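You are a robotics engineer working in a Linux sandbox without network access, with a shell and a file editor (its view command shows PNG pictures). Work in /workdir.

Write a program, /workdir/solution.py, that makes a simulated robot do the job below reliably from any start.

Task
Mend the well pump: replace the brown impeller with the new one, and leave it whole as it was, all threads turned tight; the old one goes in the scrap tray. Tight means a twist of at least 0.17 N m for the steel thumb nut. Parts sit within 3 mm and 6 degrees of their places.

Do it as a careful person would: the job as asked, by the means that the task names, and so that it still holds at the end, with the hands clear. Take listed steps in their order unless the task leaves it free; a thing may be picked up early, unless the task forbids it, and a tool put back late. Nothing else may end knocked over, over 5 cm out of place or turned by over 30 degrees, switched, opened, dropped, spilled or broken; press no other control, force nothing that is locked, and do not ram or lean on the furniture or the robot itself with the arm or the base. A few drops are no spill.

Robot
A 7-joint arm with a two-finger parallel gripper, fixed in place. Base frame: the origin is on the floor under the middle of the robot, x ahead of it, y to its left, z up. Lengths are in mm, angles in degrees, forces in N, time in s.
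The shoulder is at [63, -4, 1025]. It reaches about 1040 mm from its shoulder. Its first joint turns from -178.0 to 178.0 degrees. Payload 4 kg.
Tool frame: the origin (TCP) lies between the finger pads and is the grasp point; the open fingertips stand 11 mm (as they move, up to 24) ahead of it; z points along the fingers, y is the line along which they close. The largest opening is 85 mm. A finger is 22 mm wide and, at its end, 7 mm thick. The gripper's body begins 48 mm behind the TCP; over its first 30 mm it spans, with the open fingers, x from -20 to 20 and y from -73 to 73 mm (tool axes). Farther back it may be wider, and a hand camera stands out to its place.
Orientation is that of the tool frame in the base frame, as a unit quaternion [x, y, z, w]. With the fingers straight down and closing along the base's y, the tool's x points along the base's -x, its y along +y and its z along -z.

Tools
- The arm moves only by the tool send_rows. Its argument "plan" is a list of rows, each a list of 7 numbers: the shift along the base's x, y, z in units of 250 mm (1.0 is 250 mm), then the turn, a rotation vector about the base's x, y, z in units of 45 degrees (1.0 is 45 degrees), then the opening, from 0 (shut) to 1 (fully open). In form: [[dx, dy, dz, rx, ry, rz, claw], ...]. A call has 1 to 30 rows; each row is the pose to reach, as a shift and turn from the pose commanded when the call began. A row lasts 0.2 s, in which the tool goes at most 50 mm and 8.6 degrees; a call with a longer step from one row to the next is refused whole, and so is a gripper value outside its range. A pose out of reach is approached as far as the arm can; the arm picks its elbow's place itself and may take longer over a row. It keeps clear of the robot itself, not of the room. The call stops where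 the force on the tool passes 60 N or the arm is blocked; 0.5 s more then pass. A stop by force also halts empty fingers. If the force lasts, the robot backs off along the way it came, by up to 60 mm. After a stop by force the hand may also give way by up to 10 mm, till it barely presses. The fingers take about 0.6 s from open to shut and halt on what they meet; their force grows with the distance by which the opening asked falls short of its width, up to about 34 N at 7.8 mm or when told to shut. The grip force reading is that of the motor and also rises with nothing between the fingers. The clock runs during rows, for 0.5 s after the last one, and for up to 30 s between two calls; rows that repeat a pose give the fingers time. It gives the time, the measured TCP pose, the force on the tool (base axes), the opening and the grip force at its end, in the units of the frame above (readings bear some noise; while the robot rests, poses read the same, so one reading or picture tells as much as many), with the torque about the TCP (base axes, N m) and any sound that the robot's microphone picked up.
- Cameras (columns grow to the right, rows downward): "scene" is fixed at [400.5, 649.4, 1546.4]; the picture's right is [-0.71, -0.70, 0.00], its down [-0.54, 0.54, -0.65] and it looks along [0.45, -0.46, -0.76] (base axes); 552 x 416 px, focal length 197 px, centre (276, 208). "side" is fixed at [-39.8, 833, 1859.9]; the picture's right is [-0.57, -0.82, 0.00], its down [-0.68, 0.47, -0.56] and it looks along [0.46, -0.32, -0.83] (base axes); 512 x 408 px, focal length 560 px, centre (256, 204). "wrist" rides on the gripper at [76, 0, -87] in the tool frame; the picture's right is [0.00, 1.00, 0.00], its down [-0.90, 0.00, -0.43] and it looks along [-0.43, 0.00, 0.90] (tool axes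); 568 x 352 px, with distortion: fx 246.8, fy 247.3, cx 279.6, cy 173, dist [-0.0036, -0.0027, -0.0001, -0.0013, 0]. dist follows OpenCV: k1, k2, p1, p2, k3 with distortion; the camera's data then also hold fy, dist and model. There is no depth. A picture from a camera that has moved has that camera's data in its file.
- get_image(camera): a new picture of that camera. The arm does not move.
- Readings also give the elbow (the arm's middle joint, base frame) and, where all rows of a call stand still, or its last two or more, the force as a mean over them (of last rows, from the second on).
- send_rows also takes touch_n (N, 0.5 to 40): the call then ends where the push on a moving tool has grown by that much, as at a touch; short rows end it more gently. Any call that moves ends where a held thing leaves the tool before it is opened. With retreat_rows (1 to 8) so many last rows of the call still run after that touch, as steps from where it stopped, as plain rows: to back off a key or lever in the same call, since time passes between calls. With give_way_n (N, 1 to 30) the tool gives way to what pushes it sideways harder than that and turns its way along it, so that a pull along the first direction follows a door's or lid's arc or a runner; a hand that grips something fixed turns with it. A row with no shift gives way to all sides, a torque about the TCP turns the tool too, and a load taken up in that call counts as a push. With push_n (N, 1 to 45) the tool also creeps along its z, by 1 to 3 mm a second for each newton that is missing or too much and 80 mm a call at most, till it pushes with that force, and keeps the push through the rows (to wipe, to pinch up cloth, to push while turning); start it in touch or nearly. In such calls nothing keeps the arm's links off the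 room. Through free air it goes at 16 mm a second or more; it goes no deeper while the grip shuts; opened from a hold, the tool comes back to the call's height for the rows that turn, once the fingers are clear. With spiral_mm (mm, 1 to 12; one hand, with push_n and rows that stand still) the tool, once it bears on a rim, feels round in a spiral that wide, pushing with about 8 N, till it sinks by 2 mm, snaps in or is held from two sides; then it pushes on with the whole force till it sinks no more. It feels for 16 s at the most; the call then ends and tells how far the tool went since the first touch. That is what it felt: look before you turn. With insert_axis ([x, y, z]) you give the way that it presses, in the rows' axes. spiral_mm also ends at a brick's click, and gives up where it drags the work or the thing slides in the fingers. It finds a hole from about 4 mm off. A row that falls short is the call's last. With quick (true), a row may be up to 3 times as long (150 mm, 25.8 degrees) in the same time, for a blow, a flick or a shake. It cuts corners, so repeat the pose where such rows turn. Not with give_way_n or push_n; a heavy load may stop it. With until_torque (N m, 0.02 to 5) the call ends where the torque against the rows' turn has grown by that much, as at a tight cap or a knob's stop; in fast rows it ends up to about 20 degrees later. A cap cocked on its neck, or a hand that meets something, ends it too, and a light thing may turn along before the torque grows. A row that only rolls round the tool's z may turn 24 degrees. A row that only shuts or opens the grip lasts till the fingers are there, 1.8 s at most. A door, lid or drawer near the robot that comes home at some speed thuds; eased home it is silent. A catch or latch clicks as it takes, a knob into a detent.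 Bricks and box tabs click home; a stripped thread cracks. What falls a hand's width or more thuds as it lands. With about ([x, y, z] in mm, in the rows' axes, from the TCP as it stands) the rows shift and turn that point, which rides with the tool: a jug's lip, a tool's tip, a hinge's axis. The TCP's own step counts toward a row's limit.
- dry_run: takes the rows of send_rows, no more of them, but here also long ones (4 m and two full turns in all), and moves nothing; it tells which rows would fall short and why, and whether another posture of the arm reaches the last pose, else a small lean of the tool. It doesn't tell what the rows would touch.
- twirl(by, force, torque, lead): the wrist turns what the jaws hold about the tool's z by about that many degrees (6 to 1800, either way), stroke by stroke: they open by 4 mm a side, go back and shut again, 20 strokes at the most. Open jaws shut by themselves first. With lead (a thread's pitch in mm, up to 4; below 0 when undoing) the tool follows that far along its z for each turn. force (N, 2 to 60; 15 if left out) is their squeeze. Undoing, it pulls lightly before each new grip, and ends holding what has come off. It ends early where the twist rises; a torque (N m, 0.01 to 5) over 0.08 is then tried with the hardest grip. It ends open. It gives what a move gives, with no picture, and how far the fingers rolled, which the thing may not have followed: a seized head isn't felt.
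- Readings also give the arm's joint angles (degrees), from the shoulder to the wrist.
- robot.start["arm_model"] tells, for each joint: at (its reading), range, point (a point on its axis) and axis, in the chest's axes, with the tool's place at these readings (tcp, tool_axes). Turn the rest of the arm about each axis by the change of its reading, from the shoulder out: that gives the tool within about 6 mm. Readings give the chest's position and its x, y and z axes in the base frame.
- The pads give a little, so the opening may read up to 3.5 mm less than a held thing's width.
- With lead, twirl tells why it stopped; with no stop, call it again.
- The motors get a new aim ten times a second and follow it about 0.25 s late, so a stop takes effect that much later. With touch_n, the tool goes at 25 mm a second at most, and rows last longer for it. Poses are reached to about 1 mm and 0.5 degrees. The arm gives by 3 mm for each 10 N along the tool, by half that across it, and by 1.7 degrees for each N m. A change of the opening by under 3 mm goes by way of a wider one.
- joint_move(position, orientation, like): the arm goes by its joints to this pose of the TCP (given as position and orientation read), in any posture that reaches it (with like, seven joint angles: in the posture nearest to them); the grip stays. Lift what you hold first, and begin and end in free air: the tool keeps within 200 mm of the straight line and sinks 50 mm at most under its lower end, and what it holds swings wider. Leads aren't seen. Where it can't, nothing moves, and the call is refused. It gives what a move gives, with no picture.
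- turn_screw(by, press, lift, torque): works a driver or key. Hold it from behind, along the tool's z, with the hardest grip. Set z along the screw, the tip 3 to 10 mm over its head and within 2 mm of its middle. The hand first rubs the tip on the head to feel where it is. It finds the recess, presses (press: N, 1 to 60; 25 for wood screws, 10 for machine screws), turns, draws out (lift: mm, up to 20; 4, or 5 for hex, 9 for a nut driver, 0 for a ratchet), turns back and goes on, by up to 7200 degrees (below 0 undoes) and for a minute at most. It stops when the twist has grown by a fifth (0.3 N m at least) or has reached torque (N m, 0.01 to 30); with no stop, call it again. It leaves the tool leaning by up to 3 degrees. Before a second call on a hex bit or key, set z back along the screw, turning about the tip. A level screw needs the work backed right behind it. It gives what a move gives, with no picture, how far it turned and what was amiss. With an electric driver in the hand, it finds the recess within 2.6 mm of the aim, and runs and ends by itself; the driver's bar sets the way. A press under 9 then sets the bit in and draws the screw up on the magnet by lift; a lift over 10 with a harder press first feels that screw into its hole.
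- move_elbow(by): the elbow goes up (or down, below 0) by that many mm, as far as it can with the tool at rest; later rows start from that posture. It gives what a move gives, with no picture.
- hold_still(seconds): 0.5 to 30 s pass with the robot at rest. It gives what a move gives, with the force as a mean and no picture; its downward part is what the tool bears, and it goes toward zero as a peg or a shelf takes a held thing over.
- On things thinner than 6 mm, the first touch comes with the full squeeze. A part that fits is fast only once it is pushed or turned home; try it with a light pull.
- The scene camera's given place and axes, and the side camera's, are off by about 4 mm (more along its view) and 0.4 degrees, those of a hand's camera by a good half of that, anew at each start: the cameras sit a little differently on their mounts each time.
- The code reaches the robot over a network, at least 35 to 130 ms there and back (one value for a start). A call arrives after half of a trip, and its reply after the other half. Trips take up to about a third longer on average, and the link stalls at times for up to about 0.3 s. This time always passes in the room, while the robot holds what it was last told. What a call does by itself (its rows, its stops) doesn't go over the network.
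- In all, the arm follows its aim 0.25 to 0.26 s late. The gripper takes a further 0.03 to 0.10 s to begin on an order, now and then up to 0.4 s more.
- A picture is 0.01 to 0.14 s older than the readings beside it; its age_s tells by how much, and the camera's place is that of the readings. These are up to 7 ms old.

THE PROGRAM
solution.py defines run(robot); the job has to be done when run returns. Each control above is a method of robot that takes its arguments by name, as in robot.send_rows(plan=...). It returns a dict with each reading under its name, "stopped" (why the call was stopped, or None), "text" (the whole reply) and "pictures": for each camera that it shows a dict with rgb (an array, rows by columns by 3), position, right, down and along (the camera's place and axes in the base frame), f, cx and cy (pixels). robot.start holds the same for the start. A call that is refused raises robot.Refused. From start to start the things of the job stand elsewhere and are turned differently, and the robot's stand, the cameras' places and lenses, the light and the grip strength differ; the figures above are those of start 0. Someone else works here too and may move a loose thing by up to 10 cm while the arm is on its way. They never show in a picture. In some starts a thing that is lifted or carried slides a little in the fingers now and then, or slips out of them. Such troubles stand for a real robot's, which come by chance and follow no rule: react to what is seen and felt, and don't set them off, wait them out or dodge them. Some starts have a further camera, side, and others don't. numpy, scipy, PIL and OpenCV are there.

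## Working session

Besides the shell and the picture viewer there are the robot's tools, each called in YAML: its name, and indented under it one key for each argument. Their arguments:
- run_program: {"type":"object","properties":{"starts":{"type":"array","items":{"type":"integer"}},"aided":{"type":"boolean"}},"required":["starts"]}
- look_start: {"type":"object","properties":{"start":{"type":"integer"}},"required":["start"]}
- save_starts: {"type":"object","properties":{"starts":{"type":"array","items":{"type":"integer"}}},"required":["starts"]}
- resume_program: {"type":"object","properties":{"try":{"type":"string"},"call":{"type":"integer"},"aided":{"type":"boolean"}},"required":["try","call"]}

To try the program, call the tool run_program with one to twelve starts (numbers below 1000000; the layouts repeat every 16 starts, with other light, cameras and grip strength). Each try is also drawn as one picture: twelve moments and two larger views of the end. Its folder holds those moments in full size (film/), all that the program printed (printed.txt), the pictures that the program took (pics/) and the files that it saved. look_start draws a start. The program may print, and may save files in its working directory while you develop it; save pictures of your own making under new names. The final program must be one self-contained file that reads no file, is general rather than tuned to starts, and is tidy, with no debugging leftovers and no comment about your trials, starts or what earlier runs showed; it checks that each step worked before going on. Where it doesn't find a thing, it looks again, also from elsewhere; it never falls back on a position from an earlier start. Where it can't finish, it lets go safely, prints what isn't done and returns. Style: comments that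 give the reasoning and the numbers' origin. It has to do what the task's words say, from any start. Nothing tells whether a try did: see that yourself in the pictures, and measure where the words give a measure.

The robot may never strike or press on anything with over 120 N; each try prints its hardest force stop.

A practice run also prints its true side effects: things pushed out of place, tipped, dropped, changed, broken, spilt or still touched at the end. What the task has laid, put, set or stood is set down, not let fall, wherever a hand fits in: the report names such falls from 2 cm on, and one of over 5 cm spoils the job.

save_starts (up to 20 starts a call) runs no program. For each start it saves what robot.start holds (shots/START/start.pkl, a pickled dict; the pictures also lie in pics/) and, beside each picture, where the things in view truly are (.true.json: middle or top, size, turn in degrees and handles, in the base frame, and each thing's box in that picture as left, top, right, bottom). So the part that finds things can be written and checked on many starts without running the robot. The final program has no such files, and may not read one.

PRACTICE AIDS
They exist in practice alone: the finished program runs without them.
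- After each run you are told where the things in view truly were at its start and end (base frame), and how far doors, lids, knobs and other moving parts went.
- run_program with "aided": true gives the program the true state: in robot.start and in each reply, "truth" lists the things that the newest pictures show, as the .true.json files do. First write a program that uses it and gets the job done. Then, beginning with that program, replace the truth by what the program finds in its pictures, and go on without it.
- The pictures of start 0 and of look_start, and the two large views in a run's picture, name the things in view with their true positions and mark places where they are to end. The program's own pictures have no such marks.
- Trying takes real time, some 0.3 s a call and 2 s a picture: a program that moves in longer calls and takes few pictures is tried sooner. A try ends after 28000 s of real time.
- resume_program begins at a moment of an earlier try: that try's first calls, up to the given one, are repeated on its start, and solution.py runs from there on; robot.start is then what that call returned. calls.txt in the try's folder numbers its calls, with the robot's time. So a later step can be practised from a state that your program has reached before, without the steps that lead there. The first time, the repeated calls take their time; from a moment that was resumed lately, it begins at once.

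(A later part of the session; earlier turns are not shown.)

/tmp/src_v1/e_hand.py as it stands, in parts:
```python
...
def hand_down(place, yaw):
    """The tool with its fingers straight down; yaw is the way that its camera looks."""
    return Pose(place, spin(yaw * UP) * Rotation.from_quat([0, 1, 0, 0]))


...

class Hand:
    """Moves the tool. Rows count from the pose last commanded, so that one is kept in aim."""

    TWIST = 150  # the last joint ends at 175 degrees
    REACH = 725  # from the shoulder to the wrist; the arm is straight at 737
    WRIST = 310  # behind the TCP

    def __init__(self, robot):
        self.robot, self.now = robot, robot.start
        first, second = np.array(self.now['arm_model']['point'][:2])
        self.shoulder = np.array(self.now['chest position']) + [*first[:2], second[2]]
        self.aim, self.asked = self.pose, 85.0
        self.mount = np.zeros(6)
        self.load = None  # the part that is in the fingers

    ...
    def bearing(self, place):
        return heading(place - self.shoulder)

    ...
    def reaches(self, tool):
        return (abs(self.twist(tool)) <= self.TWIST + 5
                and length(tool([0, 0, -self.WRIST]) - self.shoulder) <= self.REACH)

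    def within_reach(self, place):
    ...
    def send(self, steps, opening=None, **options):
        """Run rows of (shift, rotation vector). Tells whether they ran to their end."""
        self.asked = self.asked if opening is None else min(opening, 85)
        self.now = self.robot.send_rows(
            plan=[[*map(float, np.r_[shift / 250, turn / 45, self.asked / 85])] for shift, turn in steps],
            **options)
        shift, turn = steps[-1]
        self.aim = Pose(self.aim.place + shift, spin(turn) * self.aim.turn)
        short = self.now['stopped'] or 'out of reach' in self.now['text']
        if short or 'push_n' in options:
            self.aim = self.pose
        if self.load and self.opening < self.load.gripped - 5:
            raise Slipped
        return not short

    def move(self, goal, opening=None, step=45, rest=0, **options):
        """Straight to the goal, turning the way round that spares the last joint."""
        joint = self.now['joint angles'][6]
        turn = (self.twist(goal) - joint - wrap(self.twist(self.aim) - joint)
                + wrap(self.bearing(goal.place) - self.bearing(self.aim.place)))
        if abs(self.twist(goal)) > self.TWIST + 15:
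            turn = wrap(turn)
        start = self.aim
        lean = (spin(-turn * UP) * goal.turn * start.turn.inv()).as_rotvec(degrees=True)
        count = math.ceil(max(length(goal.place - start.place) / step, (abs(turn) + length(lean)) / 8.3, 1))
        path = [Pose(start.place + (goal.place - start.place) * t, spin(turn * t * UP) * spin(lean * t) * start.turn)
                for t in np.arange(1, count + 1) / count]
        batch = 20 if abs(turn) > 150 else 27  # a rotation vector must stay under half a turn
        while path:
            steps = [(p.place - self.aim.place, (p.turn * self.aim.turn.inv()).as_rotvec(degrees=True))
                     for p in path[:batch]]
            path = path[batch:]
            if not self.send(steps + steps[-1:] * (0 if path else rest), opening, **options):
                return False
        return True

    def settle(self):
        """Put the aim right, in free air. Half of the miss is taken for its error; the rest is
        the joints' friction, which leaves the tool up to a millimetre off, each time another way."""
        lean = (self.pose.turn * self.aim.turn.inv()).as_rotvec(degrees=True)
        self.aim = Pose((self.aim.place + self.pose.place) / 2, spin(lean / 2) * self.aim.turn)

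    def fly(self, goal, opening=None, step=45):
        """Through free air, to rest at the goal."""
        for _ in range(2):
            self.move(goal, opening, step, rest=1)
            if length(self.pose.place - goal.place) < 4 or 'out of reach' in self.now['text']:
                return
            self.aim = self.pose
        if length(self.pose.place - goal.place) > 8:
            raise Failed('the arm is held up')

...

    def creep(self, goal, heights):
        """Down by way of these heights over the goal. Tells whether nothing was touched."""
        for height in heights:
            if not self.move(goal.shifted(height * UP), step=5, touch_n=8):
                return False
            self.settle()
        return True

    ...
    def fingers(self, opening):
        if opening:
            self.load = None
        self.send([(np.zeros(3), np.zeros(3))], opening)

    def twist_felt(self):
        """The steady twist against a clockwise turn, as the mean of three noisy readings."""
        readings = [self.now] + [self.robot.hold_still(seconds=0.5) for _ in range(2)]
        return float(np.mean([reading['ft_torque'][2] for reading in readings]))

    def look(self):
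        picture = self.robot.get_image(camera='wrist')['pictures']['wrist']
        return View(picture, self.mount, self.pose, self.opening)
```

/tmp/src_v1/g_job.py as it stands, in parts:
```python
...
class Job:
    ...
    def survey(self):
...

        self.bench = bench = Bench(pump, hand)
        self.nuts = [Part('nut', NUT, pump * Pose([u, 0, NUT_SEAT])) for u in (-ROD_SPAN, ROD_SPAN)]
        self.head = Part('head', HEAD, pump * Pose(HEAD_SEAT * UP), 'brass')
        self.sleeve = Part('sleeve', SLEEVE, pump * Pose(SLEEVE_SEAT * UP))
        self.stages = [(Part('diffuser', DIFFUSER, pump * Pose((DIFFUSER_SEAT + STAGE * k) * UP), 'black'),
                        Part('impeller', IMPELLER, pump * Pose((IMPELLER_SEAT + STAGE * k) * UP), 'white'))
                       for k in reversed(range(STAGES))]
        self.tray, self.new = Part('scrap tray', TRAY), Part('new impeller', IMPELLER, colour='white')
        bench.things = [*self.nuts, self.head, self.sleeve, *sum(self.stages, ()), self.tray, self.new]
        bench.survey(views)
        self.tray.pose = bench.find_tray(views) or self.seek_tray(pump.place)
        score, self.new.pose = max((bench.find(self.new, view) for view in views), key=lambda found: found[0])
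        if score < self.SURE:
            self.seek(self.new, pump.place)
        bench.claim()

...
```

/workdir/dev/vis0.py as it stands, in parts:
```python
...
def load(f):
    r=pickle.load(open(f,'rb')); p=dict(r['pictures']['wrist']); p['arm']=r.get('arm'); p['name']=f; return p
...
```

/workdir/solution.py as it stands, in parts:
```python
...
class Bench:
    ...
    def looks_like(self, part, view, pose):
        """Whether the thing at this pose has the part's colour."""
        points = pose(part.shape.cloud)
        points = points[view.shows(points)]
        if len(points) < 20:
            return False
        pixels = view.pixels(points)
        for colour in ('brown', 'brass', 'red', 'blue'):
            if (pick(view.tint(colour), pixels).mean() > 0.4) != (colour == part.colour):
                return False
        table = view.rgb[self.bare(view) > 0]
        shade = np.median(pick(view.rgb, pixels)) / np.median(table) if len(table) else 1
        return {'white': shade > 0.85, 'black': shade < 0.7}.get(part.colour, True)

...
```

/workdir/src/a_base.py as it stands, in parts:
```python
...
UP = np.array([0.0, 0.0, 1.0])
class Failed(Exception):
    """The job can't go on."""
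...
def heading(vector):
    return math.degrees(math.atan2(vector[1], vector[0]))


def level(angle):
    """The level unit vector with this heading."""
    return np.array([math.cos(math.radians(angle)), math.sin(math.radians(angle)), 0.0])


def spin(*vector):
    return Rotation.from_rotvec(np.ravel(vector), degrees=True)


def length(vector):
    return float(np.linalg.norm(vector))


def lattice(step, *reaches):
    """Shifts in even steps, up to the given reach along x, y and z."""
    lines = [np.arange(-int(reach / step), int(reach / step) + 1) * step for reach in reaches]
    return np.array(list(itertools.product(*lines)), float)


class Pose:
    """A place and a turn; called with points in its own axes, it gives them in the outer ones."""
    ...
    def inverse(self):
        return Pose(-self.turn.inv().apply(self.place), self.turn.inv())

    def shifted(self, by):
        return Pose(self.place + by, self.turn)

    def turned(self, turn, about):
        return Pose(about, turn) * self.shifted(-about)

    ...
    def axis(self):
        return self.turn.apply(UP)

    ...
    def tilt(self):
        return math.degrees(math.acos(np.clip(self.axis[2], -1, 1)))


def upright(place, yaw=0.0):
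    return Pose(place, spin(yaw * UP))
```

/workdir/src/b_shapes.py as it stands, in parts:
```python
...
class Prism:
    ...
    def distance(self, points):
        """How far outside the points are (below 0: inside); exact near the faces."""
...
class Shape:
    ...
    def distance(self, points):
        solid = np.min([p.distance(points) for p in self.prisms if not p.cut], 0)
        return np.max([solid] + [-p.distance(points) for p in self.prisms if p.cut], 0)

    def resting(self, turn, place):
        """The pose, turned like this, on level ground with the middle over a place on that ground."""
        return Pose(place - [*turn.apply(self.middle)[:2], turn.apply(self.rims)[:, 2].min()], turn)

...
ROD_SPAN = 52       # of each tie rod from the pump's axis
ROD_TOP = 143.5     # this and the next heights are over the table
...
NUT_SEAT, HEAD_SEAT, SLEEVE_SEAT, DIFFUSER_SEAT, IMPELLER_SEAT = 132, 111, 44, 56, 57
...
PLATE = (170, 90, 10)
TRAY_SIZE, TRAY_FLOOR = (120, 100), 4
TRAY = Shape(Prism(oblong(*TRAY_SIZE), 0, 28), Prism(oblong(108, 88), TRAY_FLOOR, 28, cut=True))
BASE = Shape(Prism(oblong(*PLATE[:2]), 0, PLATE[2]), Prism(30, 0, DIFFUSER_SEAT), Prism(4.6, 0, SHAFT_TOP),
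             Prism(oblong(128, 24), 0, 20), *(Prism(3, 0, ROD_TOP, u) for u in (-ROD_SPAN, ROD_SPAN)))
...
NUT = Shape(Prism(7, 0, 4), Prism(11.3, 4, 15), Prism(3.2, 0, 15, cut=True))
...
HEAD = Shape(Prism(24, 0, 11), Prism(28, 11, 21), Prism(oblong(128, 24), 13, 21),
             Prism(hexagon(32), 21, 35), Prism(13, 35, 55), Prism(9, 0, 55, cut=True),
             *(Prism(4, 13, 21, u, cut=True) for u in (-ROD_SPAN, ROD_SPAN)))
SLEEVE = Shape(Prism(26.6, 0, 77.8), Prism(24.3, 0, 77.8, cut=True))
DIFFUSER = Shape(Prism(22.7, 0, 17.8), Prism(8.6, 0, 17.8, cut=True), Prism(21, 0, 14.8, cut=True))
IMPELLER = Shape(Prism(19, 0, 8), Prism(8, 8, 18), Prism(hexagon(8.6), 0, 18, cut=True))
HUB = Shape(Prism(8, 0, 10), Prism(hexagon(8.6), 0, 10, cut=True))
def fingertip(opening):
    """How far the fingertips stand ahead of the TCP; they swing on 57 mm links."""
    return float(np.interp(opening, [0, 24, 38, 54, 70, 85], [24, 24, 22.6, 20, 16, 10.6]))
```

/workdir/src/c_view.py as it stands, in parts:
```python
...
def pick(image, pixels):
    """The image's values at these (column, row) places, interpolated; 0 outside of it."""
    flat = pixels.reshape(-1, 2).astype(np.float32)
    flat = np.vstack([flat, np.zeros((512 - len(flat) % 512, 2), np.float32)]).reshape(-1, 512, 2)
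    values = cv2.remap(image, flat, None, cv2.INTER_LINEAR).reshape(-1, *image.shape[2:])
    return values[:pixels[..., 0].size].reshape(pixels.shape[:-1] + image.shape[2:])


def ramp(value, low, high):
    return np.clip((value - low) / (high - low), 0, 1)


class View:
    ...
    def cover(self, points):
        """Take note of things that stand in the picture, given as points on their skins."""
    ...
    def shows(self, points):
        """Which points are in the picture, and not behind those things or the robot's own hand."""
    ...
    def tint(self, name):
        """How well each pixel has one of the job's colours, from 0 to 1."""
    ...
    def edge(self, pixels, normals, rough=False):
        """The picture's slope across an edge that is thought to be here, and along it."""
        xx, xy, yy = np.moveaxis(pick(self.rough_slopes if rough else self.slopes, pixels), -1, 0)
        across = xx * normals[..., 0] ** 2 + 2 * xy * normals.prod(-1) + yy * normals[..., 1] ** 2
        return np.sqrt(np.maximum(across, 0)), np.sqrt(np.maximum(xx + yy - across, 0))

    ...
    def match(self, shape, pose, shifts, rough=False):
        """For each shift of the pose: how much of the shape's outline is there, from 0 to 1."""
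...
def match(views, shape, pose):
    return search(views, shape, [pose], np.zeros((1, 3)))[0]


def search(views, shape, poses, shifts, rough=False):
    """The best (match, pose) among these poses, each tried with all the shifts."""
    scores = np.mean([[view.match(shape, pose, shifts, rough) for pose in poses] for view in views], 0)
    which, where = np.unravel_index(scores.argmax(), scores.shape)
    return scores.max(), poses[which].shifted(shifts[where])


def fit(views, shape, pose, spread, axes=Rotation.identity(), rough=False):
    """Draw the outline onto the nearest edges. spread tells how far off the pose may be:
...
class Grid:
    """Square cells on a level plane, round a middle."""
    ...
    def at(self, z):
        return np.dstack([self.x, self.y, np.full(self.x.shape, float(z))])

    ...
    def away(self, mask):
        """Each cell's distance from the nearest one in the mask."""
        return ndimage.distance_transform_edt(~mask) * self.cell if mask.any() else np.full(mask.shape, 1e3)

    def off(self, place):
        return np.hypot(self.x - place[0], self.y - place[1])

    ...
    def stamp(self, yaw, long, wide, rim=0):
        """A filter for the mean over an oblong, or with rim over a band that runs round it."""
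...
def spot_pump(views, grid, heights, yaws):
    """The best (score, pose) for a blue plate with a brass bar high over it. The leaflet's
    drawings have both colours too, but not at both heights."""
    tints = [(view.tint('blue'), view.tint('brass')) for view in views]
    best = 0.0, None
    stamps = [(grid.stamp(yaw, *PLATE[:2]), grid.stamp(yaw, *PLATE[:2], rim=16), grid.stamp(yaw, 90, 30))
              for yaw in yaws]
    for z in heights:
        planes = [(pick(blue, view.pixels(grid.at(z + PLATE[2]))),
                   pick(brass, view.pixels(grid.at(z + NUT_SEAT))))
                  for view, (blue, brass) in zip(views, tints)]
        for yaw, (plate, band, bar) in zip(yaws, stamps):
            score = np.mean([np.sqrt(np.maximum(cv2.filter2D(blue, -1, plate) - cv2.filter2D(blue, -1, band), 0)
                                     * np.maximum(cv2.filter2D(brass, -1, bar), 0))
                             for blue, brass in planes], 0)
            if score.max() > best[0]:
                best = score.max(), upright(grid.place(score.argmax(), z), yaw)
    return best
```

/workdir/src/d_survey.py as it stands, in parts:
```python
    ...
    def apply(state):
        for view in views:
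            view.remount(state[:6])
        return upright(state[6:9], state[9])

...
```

```bash
cd /workdir && python - <<'E'
def sub(f,a,b):
    s=open(f).read(); assert s.count(a)==1,(f,a,s.count(a)); open(f,'w').write(s.replace(a,b))
f='src/e_hand.py'
sub(f,'''class Hand:
    """Moves''','''def lean(tool):
    return 180 - tool.tilt


def hand_balls(opening):
    """The hand and the wrist as balls (x, y, z, radius) in the tool's axes."""
    half, tip = opening / 2, fingertip(opening)
    balls = [(0, y, -67, 22) for y in (-53, -27, 0, 27, 53)]                      # the palm
    balls += [(x, y, -98, 24) for x, y in ((0, -48), (0, 48), (-22, -20), (-22, 20), (22, -20), (22, 20))]
    balls += [(58, 0, -96, 26), (82, 0, -96, 26), (30, 0, -147, 32), (62, -22, -147, 28), (62, 22, -147, 28)]  # cameras
    balls += [(0, 0, z, 50) for z in range(-150, -351, -50)]                      # the wrist
    for side in (-1, 1):                                                          # pads, then links
        balls += [(x, side * (half + 3.5), tip - back, 3.7) for x in (-7.5, 0, 7.5) for back in (3.7, 11, 18)]
        balls += [(x, side * (half + 8), tip - back, 6) for x in (-5, 5) for back in (12, 21)]
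        balls += [(x, side * (half + 11), tip - back, 10) for x in (-6, 6) for back in (30, 42)]
        balls += [(0, side * (half + 18), -40, 20)]
    return np.array(balls, float)


def lowest(tool, opening):
    """The height of the hand's lowest point, less a margin for what its balls leave out."""
    balls = hand_balls(opening)
    return (tool(balls[:, :3])[:, 2] - 1.35 * balls[:, 3]).min()


class Hand:
    """Moves''')
sub(f,'''    REACH = 725  # from the shoulder to the wrist; the arm is straight at 737
    WRIST = 310  # behind the TCP
''','''    UPPER_ARM, FOREARM, WRIST = 421, 315, 310  # from the shoulder to the TCP, by the arm's model
    REACH = 725  # from the shoulder to the wrist, with the elbow still a little bent
''')
sub(f,'''        return (abs(self.twist(tool)) <= self.TWIST + 5
                and length(tool([0, 0, -self.WRIST]) - self.shoulder) <= self.REACH)
''','''        """Whether the arm gets there with its elbow up, and its wrist neither straight nor at an end."""
        out = tool([0, 0, -self.WRIST]) - self.shoulder
        span = length(out)
        if not 320 < span <= self.REACH:
            return False
        dip = math.acos((span ** 2 + self.FOREARM ** 2 - self.UPPER_ARM ** 2) / (2 * span * self.FOREARM))
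        forearm = spin(math.degrees(dip) * level(heading(out) + 90)).apply(out / span)
        return (25 < between(forearm, tool.axis) < 112
                and between(np.cross(tool.axis, forearm), tool.turn.apply([0, 1, 0])) <= self.TWIST + 1)
''')
sub(f,'''        if self.load and self.opening < self.load.gripped - 5:
            raise Slipped
        return not short
''','''        if self.load and self.opening < self.load.gripped - 3:
            # The part has gone, or it has slid to where it is thinner. Let the fingers come to rest.
            self.now = self.robot.hold_still(seconds=1)
            if self.opening < 6:
                raise Lost
            self.load.gripped = self.opening
        return not short
''')
sub(f,'''        lean = (spin(-turn * UP) * goal.turn * start.turn.inv()).as_rotvec(degrees=True)
        count = math.ceil(max(length(goal.place - start.place) / step, (abs(turn) + length(lean)) / 8.3, 1))
        path = [Pose(start.place + (goal.place - start.place) * t, spin(turn * t * UP) * spin(lean * t) * start.turn)''',
'''        tip = (spin(-turn * UP) * goal.turn * start.turn.inv()).as_rotvec(degrees=True)
        count = math.ceil(max(length(goal.place - start.place) / step, (abs(turn) + length(tip)) / 8.3, 1))
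        path = [Pose(start.place + (goal.place - start.place) * t, spin(turn * t * UP) * spin(tip * t) * start.turn)''')
sub(f,'''        lean = (self.pose.turn * self.aim.turn.inv()).as_rotvec(degrees=True)
        self.aim = Pose((self.aim.place + self.pose.place) / 2, spin(lean / 2) * self.aim.turn)''','''        miss = (self.pose.turn * self.aim.turn.inv()).as_rotvec(degrees=True)
        self.aim = Pose((self.aim.place + self.pose.place) / 2, spin(miss / 2) * self.aim.turn)''')
sub(f,'''        """Through free air, to rest at the goal."""
        for _ in range(2):
            self.move(goal, opening, step, rest=1)''','''        """Through free air, to rest at the goal. A load goes at half speed, so as not to be flung."""
        for _ in range(2):
            self.move(goal, opening, min(step, 22) if self.load else step, rest=1)''')
sub(f,'''    def creep(self, goal, heights):
        """Down by way of these heights over the goal. Tells whether nothing was touched."""
        for height in heights:
            if not self.move(goal.shifted(height * UP), step=5, touch_n=8):''','''    def creep(self, goal, stops, back=UP):
        """To the goal by way of stops so far back from it. Tells whether nothing was touched."""
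        for stop in stops:
            if not self.move(goal.shifted(stop * back), step=5, touch_n=8):''')
s=open(f).read(); a=s.index('    def twist_felt'); b=s.index('    def look(self)'); open(f,'w').write(s[:a]+s[b:])
f='src/a_base.py'
sub(f,'''def lattice(''','''def between(a, b):
    """The angle between two vectors."""
    return math.degrees(math.atan2(length(np.cross(a, b)), np.dot(a, b)))


def best(found):
    """Of tuples that begin with a score, the one that scores highest."""
    return max(found, key=lambda one: one[0], default=(0.0, None))


def cheapest(options, surcharge):
    """Of (cost, option) pairs, the option that costs least with its surcharge; None if all are
    endless. The surcharge takes time to work out, so hopeless options are spared it."""
    least, chosen = math.inf, None
    for cost, option in sorted(options, key=lambda one: one[0]):
        if cost >= least:
            break
        cost += surcharge(option)
        if cost < least:
            least, chosen = cost, option
    return chosen


def lattice(''')
sub(f,'''        return math.degrees(math.acos(np.clip(self.axis[2], -1, 1)))''','''        return between(self.axis, UP)''')
sub('src/c_view.py','''    best = 0.0, None
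    stamps''','''    found = []
    stamps''')
sub('src/c_view.py','''            if score.max() > best[0]:
                best = score.max(), upright(grid.place(score.argmax(), z), yaw)
    return best
''','''            found.append((score.max(), upright(grid.place(score.argmax(), z), yaw)))
    return best(found)
''')
E
cat > src/f_bench.py <<'E'
# ---------------------------------------------------------------- the table and what is on it

SURE = 0.5     # the match of a part that is in plain view; other things give under 0.45
LIKELY = 0.35  # will do where the part is expected, or where nothing better is found
GAPE = 14      # by which the fingers open wider than what they go round
HOVER = 45     # back from a grip: the part shows whole between the open fingers


class Part:
    """A loose thing, and what is known of it. seat is its pose in the pump."""

    # The TCP's height over the underside in the plain grip from above, in which the tips end 2 to
    # 4 mm over whatever is under them. Then the waists (height, width) by which it can be held;
    # the plain grip is on the first.
    GRIPS = {NUT: (28, [(9.5, 23.5)]), HEAD: (46.5, [(28, 32), (45, 26), (16, 56)]), SLEEVE: (81, [(58, 54)]),
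             DIFFUSER: (26, [(9, 46)]), IMPELLER: (33.5, [(14, 16), (4, 38)]), TRAY: (0, [(0, 0)])}
    # The ways (tilt, roll about its own axis) in which it lies still on a plane, by its convex hull.
    RESTS = {NUT: [(0, 0), (42, 0), (90, 0), (180, 0)], SLEEVE: [(0, 0), (90, 0)],
             DIFFUSER: [(0, 0), (90, 0), (180, 0)], IMPELLER: [(0, 0), (90, 0), (138, 0), (180, 0)],
             HEAD: [(0, 0), (70, 78), (70, 102), (90, 78), (90, 102), (114, 78), (114, 102), (147, 0), (180, 0)]}

    def __init__(self, name, shape, seat=None, colour=None):
        self.name, self.shape, self.colour = name, shape, colour
        self.hold, self.waists = self.GRIPS[shape]
        self.width = self.waists[0][1]
        self.seat = self.pose = seat  # pose is None while it is carried or lost
        self.held = None              # its pose in the tool's axes
        self.gripped = self.width     # the opening that was read on it
        self.yaw = None               # the tool's yaw when it was taken from the pump


class Bench:
    """A map of the table round the pump: where it is bare, and what stands on it."""

    def __init__(self, pump, hand):
        self.pump, self.hand, self.z = pump, hand, pump.place[2]
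        self.grid = Grid(pump.place, 480, 4)
        self.top = np.zeros(self.grid.x.shape, bool)  # the cells that are known to be table
        self.lumps = np.zeros(self.grid.x.shape)      # from 0 to 1: something unknown lies there
        self.tray = Part('scrap tray', TRAY)
        self.things = [self.tray]

    def solids(self, skip=None):
        """(shape, pose) of all that is known."""
        poses = [self.hand.pose * thing.held if thing is self.hand.load else thing.pose for thing in self.things]
        return [(BASE, self.pump)] + [(thing.shape, pose) for thing, pose in zip(self.things, poses)
                                      if pose and thing is not skip]

    def skins(self, skip=None):
        return np.vstack([pose(shape.cloud) for shape, pose in self.solids(skip)])

    def stands(self, skip=None):
        """How high the known things stand over each cell."""
        heights, points = np.zeros(self.top.shape), self.skins(skip)
        np.maximum.at(heights, self.grid.cells(points), points[:, 2] - self.z)
        return heights

    def table(self):
        """The cells of the table, with the gaps that things and their shadows leave filled in."""
        grid = self.grid
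        return grid.away(grid.away(self.top | (self.stands(self.hand.load) > 0)) > 36) > 36

    def air(self):
        """The cells between the robot and the table."""
        grid, shoulder = self.grid, self.hand.shoulder
        radius, table = grid.off(shoulder), self.table()
        sector = np.degrees(np.arctan2(grid.y - shoulder[1], grid.x - shoulder[0])).astype(int) % 360
        nearest = np.full(360, np.inf)
        np.minimum.at(nearest, sector[table], radius[table])
        return (radius < nearest[sector] + 10) & np.isfinite(nearest[sector]) & ~table

    def beyond(self):
        """How far each cell lies in what is neither of the two (below 0: outside of it). That may
        be the leaflet, which leans back and so rises by less than 2 mm in each one."""
        known = self.table() | self.air()
        return self.grid.away(known) - self.grid.away(~known)

    def floors(self):
        """The level grounds over the table: (their cells, how far outside; height; colour)."""
        floors = [(self.grid.outside(self.pump, *PLATE[:2]), PLATE[2], 'blue')]
        if self.tray.pose:
            floors.append((self.grid.outside(self.tray.pose, *TRAY_SIZE) + 6, TRAY_FLOOR, 'red'))
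        return floors

    def grounds(self, place):
        """The places under this one on which a thing may lie; two of them near a floor's edge."""
        gaps = [(outside[self.grid.cells(place)], height) for outside, height, _ in self.floors()]
        heights = [height for gap, height in gaps if gap < 15] + [0] * all(gap > -15 for gap, _ in gaps)
        return [np.array([*place[:2], self.z + height]) for height in heights]

    # ------------------------------------------------------------ keeping the map up

    def bare(self, view):
        gap = self.grid.outside(self.pump, *PLATE[:2])
        seeds = self.grid.away(~self.top) > 20 if self.top.any() else (gap > 15) & (gap < 70)
        return view.bare(self.grid.at(self.z)[seeds][::3])

    def chart(self, view):
        """Enter the bare table that the view shows, and the lumps: on the table whatever has sharp
        edges, which shadows have not, and on the plate or in the tray whatever has another colour."""
        grid = self.grid
        view.cover(self.skins())
        bare = self.bare(view)
        self.top |= pick(bare, view.pixels(grid.at(self.z))) > 0.5
        sharp = cv2.dilate(ramp(np.sqrt(view.slopes[..., 0] + view.slopes[..., 2]), 0.03, 0.06), np.ones((9, 9)))
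        points = grid.at(self.z + 8)
        strange = pick(sharp * (1 - bare), view.pixels(points))
        seen = view.shows(points) & (pick(cv2.dilate(view.nearness, np.ones((9, 9))), view.pixels(points)) == 0)
        for outside, height, colour in self.floors():
            points, inside = grid.at(self.z + height), outside < -3
            strange[inside] = 1 - pick(view.tint(colour), view.pixels(points))[inside]
            seen[inside] = (view.shows(points) & (grid.away(self.stands() > height + 4) > 4))[inside]
        seen = ndimage.binary_erosion(seen) & (grid.away(self.table()) < 20)
        self.lumps[seen] = ndimage.uniform_filter(strange * seen, 4)[seen]

    def lump_places(self, near):
        """The middles of the lumps, the nearest first."""
        labels, count = ndimage.label(ndimage.binary_dilation(self.lumps > 0.55, iterations=2))
        middles = ndimage.center_of_mass(self.lumps, labels, range(1, count + 1))
        places = [np.r_[self.grid.corner + self.grid.cell * np.array(middle), self.z] for middle in middles]
        return sorted(places, key=lambda place: length((place - near)[:2]))

    def enter(self, part, pose):
        """The part is known to be there, so it is no lump any more."""
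        part.pose = pose
        self.lumps[self.grid.off(pose(part.shape.middle)) < part.shape.radius + 0.6 * part.shape.height] = 0

    def take_stock(self, view):
        """Bring the map up to date. If a loose thing is seen to have gone from its place and a lump
        nearby looks like it, someone has moved it."""
        self.tray.pose = self.find_tray(view) or self.tray.pose
        self.chart(view)
        for thing in self.things[1:]:
            if thing.pose and thing.pose is not thing.seat and thing.pose.tilt < 8:
                view.cover(self.skins(thing))
                if view.shows(thing.pose(thing.shape.rims)).mean() > 0.8 and self.check(thing, view)[0] < LIKELY:
                    score, pose = self.find(thing, view, thing.pose.place, 130)
                    if score > SURE:
                        self.enter(thing, pose)

    # ------------------------------------------------------------ telling things

    def find_tray(self, view):
        """The pose of the red oblong in this view, or None."""
        grid, found = self.grid, []
        red = pick(view.tint('red'), view.pixels(grid.at(self.z + TRAY.height - 8)))
        for yaw in range(0, 180, 6):
            score = (cv2.filter2D(red, -1, grid.stamp(yaw, *TRAY_SIZE))
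                     - cv2.filter2D(red, -1, grid.stamp(yaw, *TRAY_SIZE, rim=8)))
            found.append((score.max(), upright(grid.place(score.argmax(), self.z), yaw)))
        score, pose = best(found)
        if score < 0.6:
            return None
        view.cover(self.skins(self.tray))
        turns = [pose * upright([0, 0, 0], yaw) for yaw in range(-8, 9, 2)]
        pose = fit([view], TRAY, search([view], TRAY, turns, lattice(2, 16, 16, 0), True)[1], [2, 2, 0, 0, 0, 2])
        return pose if match([view], TRAY, pose) > LIKELY else None

    def looks_like(self, part, view, pose):
        """Whether the thing at this pose has the part's colour."""
        points = pose(part.shape.cloud)
        points = points[view.shows(points)]
        if len(points) < 20:
            return False
        pixels = view.pixels(points)
        for colour in ('brown', 'brass', 'red', 'blue'):
            if (pick(view.tint(colour), pixels).mean() > 0.4) != (colour == part.colour):
                return False
        table = view.rgb[self.bare(view) > 0]
        shade = np.median(pick(view.rgb, pixels)) / np.median(table) if len(table) else 1
        return {'white': shade > 0.75, 'black': shade < 0.7}.get(part.colour, True)

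    def judge(self, part, views, pose):
        """(match, pose); the match is void if the colour is wrong in every view."""
        return match(views, part.shape, pose) * any(self.looks_like(part, view, pose) for view in views), pose

    def check(self, part, view, reach=4):
        """(match, pose) of the part, close to where it is thought to be. One view can't tell its height."""
        shape, yaws = part.shape, (-4, -2, 0, 2, 4) if part.shape is HEAD or part.pose.tilt > 8 else (0,)
        poses = [part.pose.turned(spin(yaw * UP), part.pose(shape.middle)) for yaw in yaws]
        _, pose = search([view], shape, poses, lattice(1, reach, reach, 0))
        return self.judge(part, [view], fit([view], shape, pose, [1.5, 1.5, 0, 0, 0, 2 * (len(yaws) > 1)]))

    def find(self, part, view, near, reach):
        """The best (match, pose) for the part standing upright, among the lumps within reach of a place."""
        view.cover(self.skins(part))
        return best(self.lying(part, [view], place, [(0, 0)]) for place in self.lump_places(near)
                    if length((place - near)[:2]) < reach)

    def lying(self, part, views, place, rests):
        """The best (match, pose) for the part in one of these rests, about here."""
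        shape, found = part.shape, []
        size = max(shape.radius, shape.height / 2)
        for (tilt, roll), ground in itertools.product(rests, self.grounds(place)):
            # From one yaw to the next, the part's far end moves by 6 mm.
            yaws = np.arange(0, 360 if tilt % 180 else 180 if shape is HEAD else 1, math.degrees(6 / size))
            poses = [shape.resting(spin(yaw * UP) * spin(0, tilt, 0) * spin(roll * UP), ground) for yaw in yaws]
            _, pose = search(views, shape, poses, lattice(2.5, 12 + size / 3, 12 + size / 3, 0), True)
            pose = fit(views, shape, pose, [2, 2, 0, 0, 0, 5 * (len(yaws) > 1)], rough=True)
            found += [self.judge(part, views, pose)]
            if len(views) > 1:  # it may lie askew, against or on something
                score, pose = self.judge(part, views, self.freed(part, views, pose))
                found += [(score - 0.05, pose)]
        return best(found)

    def freed(self, part, views, pose):
        """The pose after a fit in which it may shift and tip any way."""
        spread = [3, 3, 3, 10, 10, 5 * (part.shape is HEAD)]
        return fit(views, part.shape, pose, spread, pose.turn, rough=True)

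    def perched(self, part, views):
        """The best (match, pose) for the part on the shaft or on a rod, or on top of what is on them."""
        shape, found = part.shape, []
        if shape is NUT:
            feet = [[u, 0, NUT_SEAT] for u in (-ROD_SPAN, ROD_SPAN)] + [[0, 0, HEAD_SEAT + HEAD.height - 6]]
        else:
            feet = [[0, 0, part.seat.place[2] - self.z]] + [[u, 0, 20] for u in (-ROD_SPAN, ROD_SPAN) if shape is not HEAD]
        tips = [spin(0, 0, 0)] + [spin(tilt * level(way)) for tilt in (12, 25, 40) for way in range(0, 360, 45)]
        yaws = (0, -8, 8, -20, 20) if shape is HEAD else (0,)
        for u, _, low in feet:
            for height in np.arange(low, max(ROD_TOP + 5, low + 1), 20) + 9:
                middle = self.pump([u, 0, height]) + shape.middle
                poses = [upright(middle - shape.middle, self.pump.yaw + yaw).turned(tip, middle)
                         for tip in tips for yaw in yaws]
                _, pose = search(views, shape, poses, lattice(2.5, 15, 15, 10), True)
                pose = self.freed(part, views, pose)
                # What stands in another thing's place is that thing.
                if min(np.quantile(solid.distance((place.inverse() * pose)(shape.cloud)), 0.1)
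                       for solid, place in self.solids(part)) > -0.5:
                    found.append(self.judge(part, views, pose))
        return best(found)

    def in_hand(self, part, view):
        """How the part sits in the fingers. It may have slid down between the pads, and also have
        swung; the larger the change, the better it has to match."""
        tool, shape = view.tool, part.shape
        was, pads = tool * part.held, tool([0, 0, fingertip(view.opening) - 6])
        swung = [was.turned(spin(tool.turn.apply([0, angle, 0])), pads) for angle in range(-32, 33, 4)]
        starts = [was, search([view], shape, [was], lattice(0.5, 0, 0, 15))[1],
                  search([view], shape, swung, tool.turn.apply(lattice(1, 8, 0, 15)))[1]]
        poses = [fit([view], shape, pose, [1.5, 0.3, 1.5, 0.5, 3, 2 * (shape is HEAD)], tool.turn) for pose in starts]
        _, pose = best((match([view], shape, pose) - 0.05 * k, pose) for k, pose in enumerate(poses))
        yaw = 0.0
        if shape is IMPELLER:  # turn it to where the flats of its six-sided bore show
            top = Pose((IMPELLER.height - HUB.height) * UP)
            hubs = [pose * upright(top.place, yaw) for yaw in range(-30, 30, 2)]
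            yaw = (pose.inverse() * search([view], HUB, hubs, lattice(0.4, 0.8, 0.8, 0))[1]).yaw
        # One view is good to about 1 mm and 2 degrees; within that, the grip itself tells better.
        if length(pose.place - was.place) < 1.5 and between(pose.axis, was.axis) < 3.5:
            pose = was
        return tool.inverse() * pose * upright([0, 0, 0], yaw)


E
cat > src/g_plan.py <<'E'
# ---------------------------------------------------------------- where the hand has room

def stance(part, held, opening):
    """The tool's pose that sets a part, held like this, on the ground at the origin, as nearly
    upright as the hand can lean. A sleeve that would topple from there is laid flat instead."""
    down = hand_down(np.zeros(3), 0).turn
    turns = [Rotation.align_vectors([UP], [(down * held.turn).apply(UP)])[0] * down]
    turns += [down * spin(0, angle, 0) for angle in range(-45, 61, 5)]

    def cost(tool):
        tilt = (tool * held).tilt
        return (tilt + 100 * (part.shape is SLEEVE and 20 < tilt < 85)
                + 1e3 * (lean(tool) > 60.5 or lowest(tool, opening) < 0))

    tool = min((part.shape.resting(turn * held.turn, np.zeros(3)) * held.inverse() for turn in turns), key=cost)
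    return cost(tool), tool


class Room:
    """Chooses grips and places for one part, by how near the hand comes to everything else."""

    def __init__(self, bench, part):
        self.bench, self.hand, self.grid, self.part = bench, bench.hand, bench.grid, part
        self.solids = [(shape, pose.inverse()) for shape, pose in bench.solids(part)]
        self.beyond, self.off_lumps = bench.beyond(), bench.grid.away(bench.lumps > 0.55)

    def crowding(self, tool, opening, held=None):
        """The cost of going to this pose and back: 0 in the open, about 100 at 3 mm from something,
        and endless if the hand, or the part that it holds, would touch it or can't get there."""
        hover = tool * Pose(-HOVER * UP)
        if lowest(tool, opening) < self.bench.z or not all(map(self.hand.reaches, (tool, hover))):
            return math.inf
        balls = hand_balls(opening)
        if held:
            balls = np.vstack([balls, np.pad(held(self.part.shape.rims[::3]), ((0, 0), (0, 1)), constant_values=0.5)])
        way = [tool, tool * Pose(-HOVER / 2 * UP)] + [pose.shifted(up * UP) for up in (20, 50, 90) for pose in (tool, hover)]
        centres, radii = np.array([pose(balls[:, :3]) for pose in way]), balls[:, 3]
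        cells, heights = self.grid.cells(centres), centres[..., 2] - self.bench.z
        gaps = np.min([shape.distance(into(centres)) for shape, into in self.solids], 0) - radii
        leaflet = (heights - 2 * self.beyond[cells]) / math.hypot(1, 2) - radii
        if min(gaps.min(), leaflet.min()) < 0.5:
            return math.inf
        # A lump may be a false one, and is taken to be as high as the small parts are.
        gaps = np.minimum(gaps, np.maximum(np.maximum(self.off_lumps[cells], heights - 25) - radii, 0))
        return (5 * radii * np.exp(-gaps / 6) + 0.3 * np.maximum(self.beyond[cells] + radii, 0)).sum(1).max()

    def effort(self, tool):
        """A small cost for turning the last joint there."""
        return 0.1 * abs(self.hand.twist(tool) - self.hand.twist(self.hand.aim))

    def plain_grip(self):
        """The tool's pose for the plain grip on the part, or None."""
        part, pose = self.part, self.part.pose
        if pose.tilt > 8:
            return None
        yaws = pose.yaw + np.array([90, -90]) if part.shape is HEAD else range(0, 360, 10)
        tools = [hand_down(pose([0, 0, part.hold - 20]) + 20 * UP, yaw) for yaw in yaws]
        return cheapest([(self.effort(tool), tool) for tool in tools], lambda tool: self.crowding(tool, part.width + GAPE))

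    def any_grip(self):
        """(tool pose, width) of a grip by a waist, from whichever side there is room, that lets the
        part be set down most nearly upright. The fingers always close across the part's axis."""
        part, shape = self.part, self.part.shape
        poses = [part.pose] + [part.pose * Pose(shape.height * UP, spin(180, 0, 0))] * (shape is SLEEVE)  # ends alike
        options = []
        for pose, roll, angle in itertools.product(poses, range(0, 360, 15), range(-180, 180, 10)):
            if shape is not HEAD:  # a round part has no roll of its own; start from a level closing line
                roll += heading(pose.turn.inv().apply(UP))
            turn = hand_down(np.zeros(3), roll).turn * spin(0, angle, 0)
            tool = pose * Pose(np.zeros(3), turn)
            askew = abs(90 - between(tool.turn.apply([0, 1, 0]), UP))
            if lean(tool) < 61 and askew < 35:
                cost = max(0, angle - 60, -40 - angle) + 0.3 * lean(tool) + 0.2 * min(abs(angle), 60) + 0.7 * askew
                # The waist lies so deep between the pads, and so far off their middle.
                options += [(cost + 2 * (14 - depth) + 2 * abs(aside), (pose, turn, angle, waist, depth, aside))
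                            for waist in part.waists for depth in (3, 6, 10, 14) for aside in (-7, -3.5, 0, 3.5, 7)]

        def grip(option):
            _, turn, _, (height, width), depth, aside = option
            return Pose(height * UP, turn) * Pose([aside, 0, depth - fingertip(width)]), width

        def surcharge(option):
            (own, width), pose, angle = grip(option), option[0], option[2]
            if lowest(pose * own, width) < self.bench.z:
                return math.inf
            # The pads must just touch the part at that waist, and nothing else of the hand may.
            balls = hand_balls(width)
            if not -1.5 < (shape.distance(own(balls[:, :3])) - balls[:, 3]).min() < 1:
                return math.inf
            cost = self.crowding(pose * own, width + GAPE)
            if math.isfinite(cost):
                cost = 0.3 * cost + max(0, stance(part, own.inverse(), width)[0] - max(0, angle - 60, -40 - angle))
            return cost

        option = cheapest(options, surcharge)
        if option is None:
            raise Failed(f'the hand has no room to pick the {part.name} up')
        part.pose = option[0]
        own, width = grip(option)
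        return part.pose * own, width

    def putting(self, places, costs):
        """The tool's pose that sets the held part down at one of these places, or None."""
        part, hand = self.part, self.hand
        _, tool = stance(part, part.held, part.gripped)
        options = []
        for place, cost in zip(places, costs):
            for twist in range(-135, 136, 30):
                # The arm leans the hand best to its side, so a part that needs that is turned to suit.
                wanted = math.copysign(90, twist) if (tool * part.held).tilt + lean(tool) > 20 else hand.twist(hand.aim)
                options.append((cost + 0.2 * abs(twist - wanted), (place, hand.bearing(place) + 180 + twist)))
        chosen = cheapest(options, lambda option: self.crowding(upright(*option) * tool, part.gripped + GAPE, part.held))
        return chosen and upright(*chosen) * tool

    def parking(self, keep_clear):
        """The same for a free place on the table: near the pump, but not near the table's edge, where
        a part that slips would be lost, nor near the places where the hand still has to work."""
        bench, grid, shape = self.bench, self.grid, self.part.shape
        tall = shape.height > 40
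        free = grid.away(~bench.top | (bench.stands(self.part) > 0) | (bench.lumps > 0.55)) - min(shape.radius, 28)
        cost = (grid.off(bench.pump.place) + 6 * np.maximum(26 - free, 0)
                + (1 + tall) * np.maximum(190 - grid.away(bench.air()), 0)
                + 2 * np.maximum(grid.off(self.hand.shoulder) - 630, 0))
        for place in keep_clear:
            cost += 4 * np.maximum((130 if tall else 90) - grid.off(place), 0)
        # Nor should the way there lead over the open sleeve, into which a part could fall.
        for place in [pose.place for solid, pose in bench.solids(self.part) if solid is SLEEVE]:
            if length((place - bench.pump.place)[:2]) > 50:
                seen = upright(place, heading(place - bench.pump.place)).inverse()(grid.at(0))
                cost += 3 * (seen[..., 0] > 0) * np.maximum(50 - np.abs(seen[..., 1]), 0)
        fits = (free > 5)[::3, ::3]
        goal = self.putting(grid.at(bench.z)[::3, ::3][fits], cost[::3, ::3][fits])
        if goal is None:
            raise Failed(f'there is no room on the table for the {self.part.name}')
        return goal


E
git -C /workdir status >/dev/null 2>&1; mv src/g_job.py src/h_job.py; echo ok
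```

```text
ok
```

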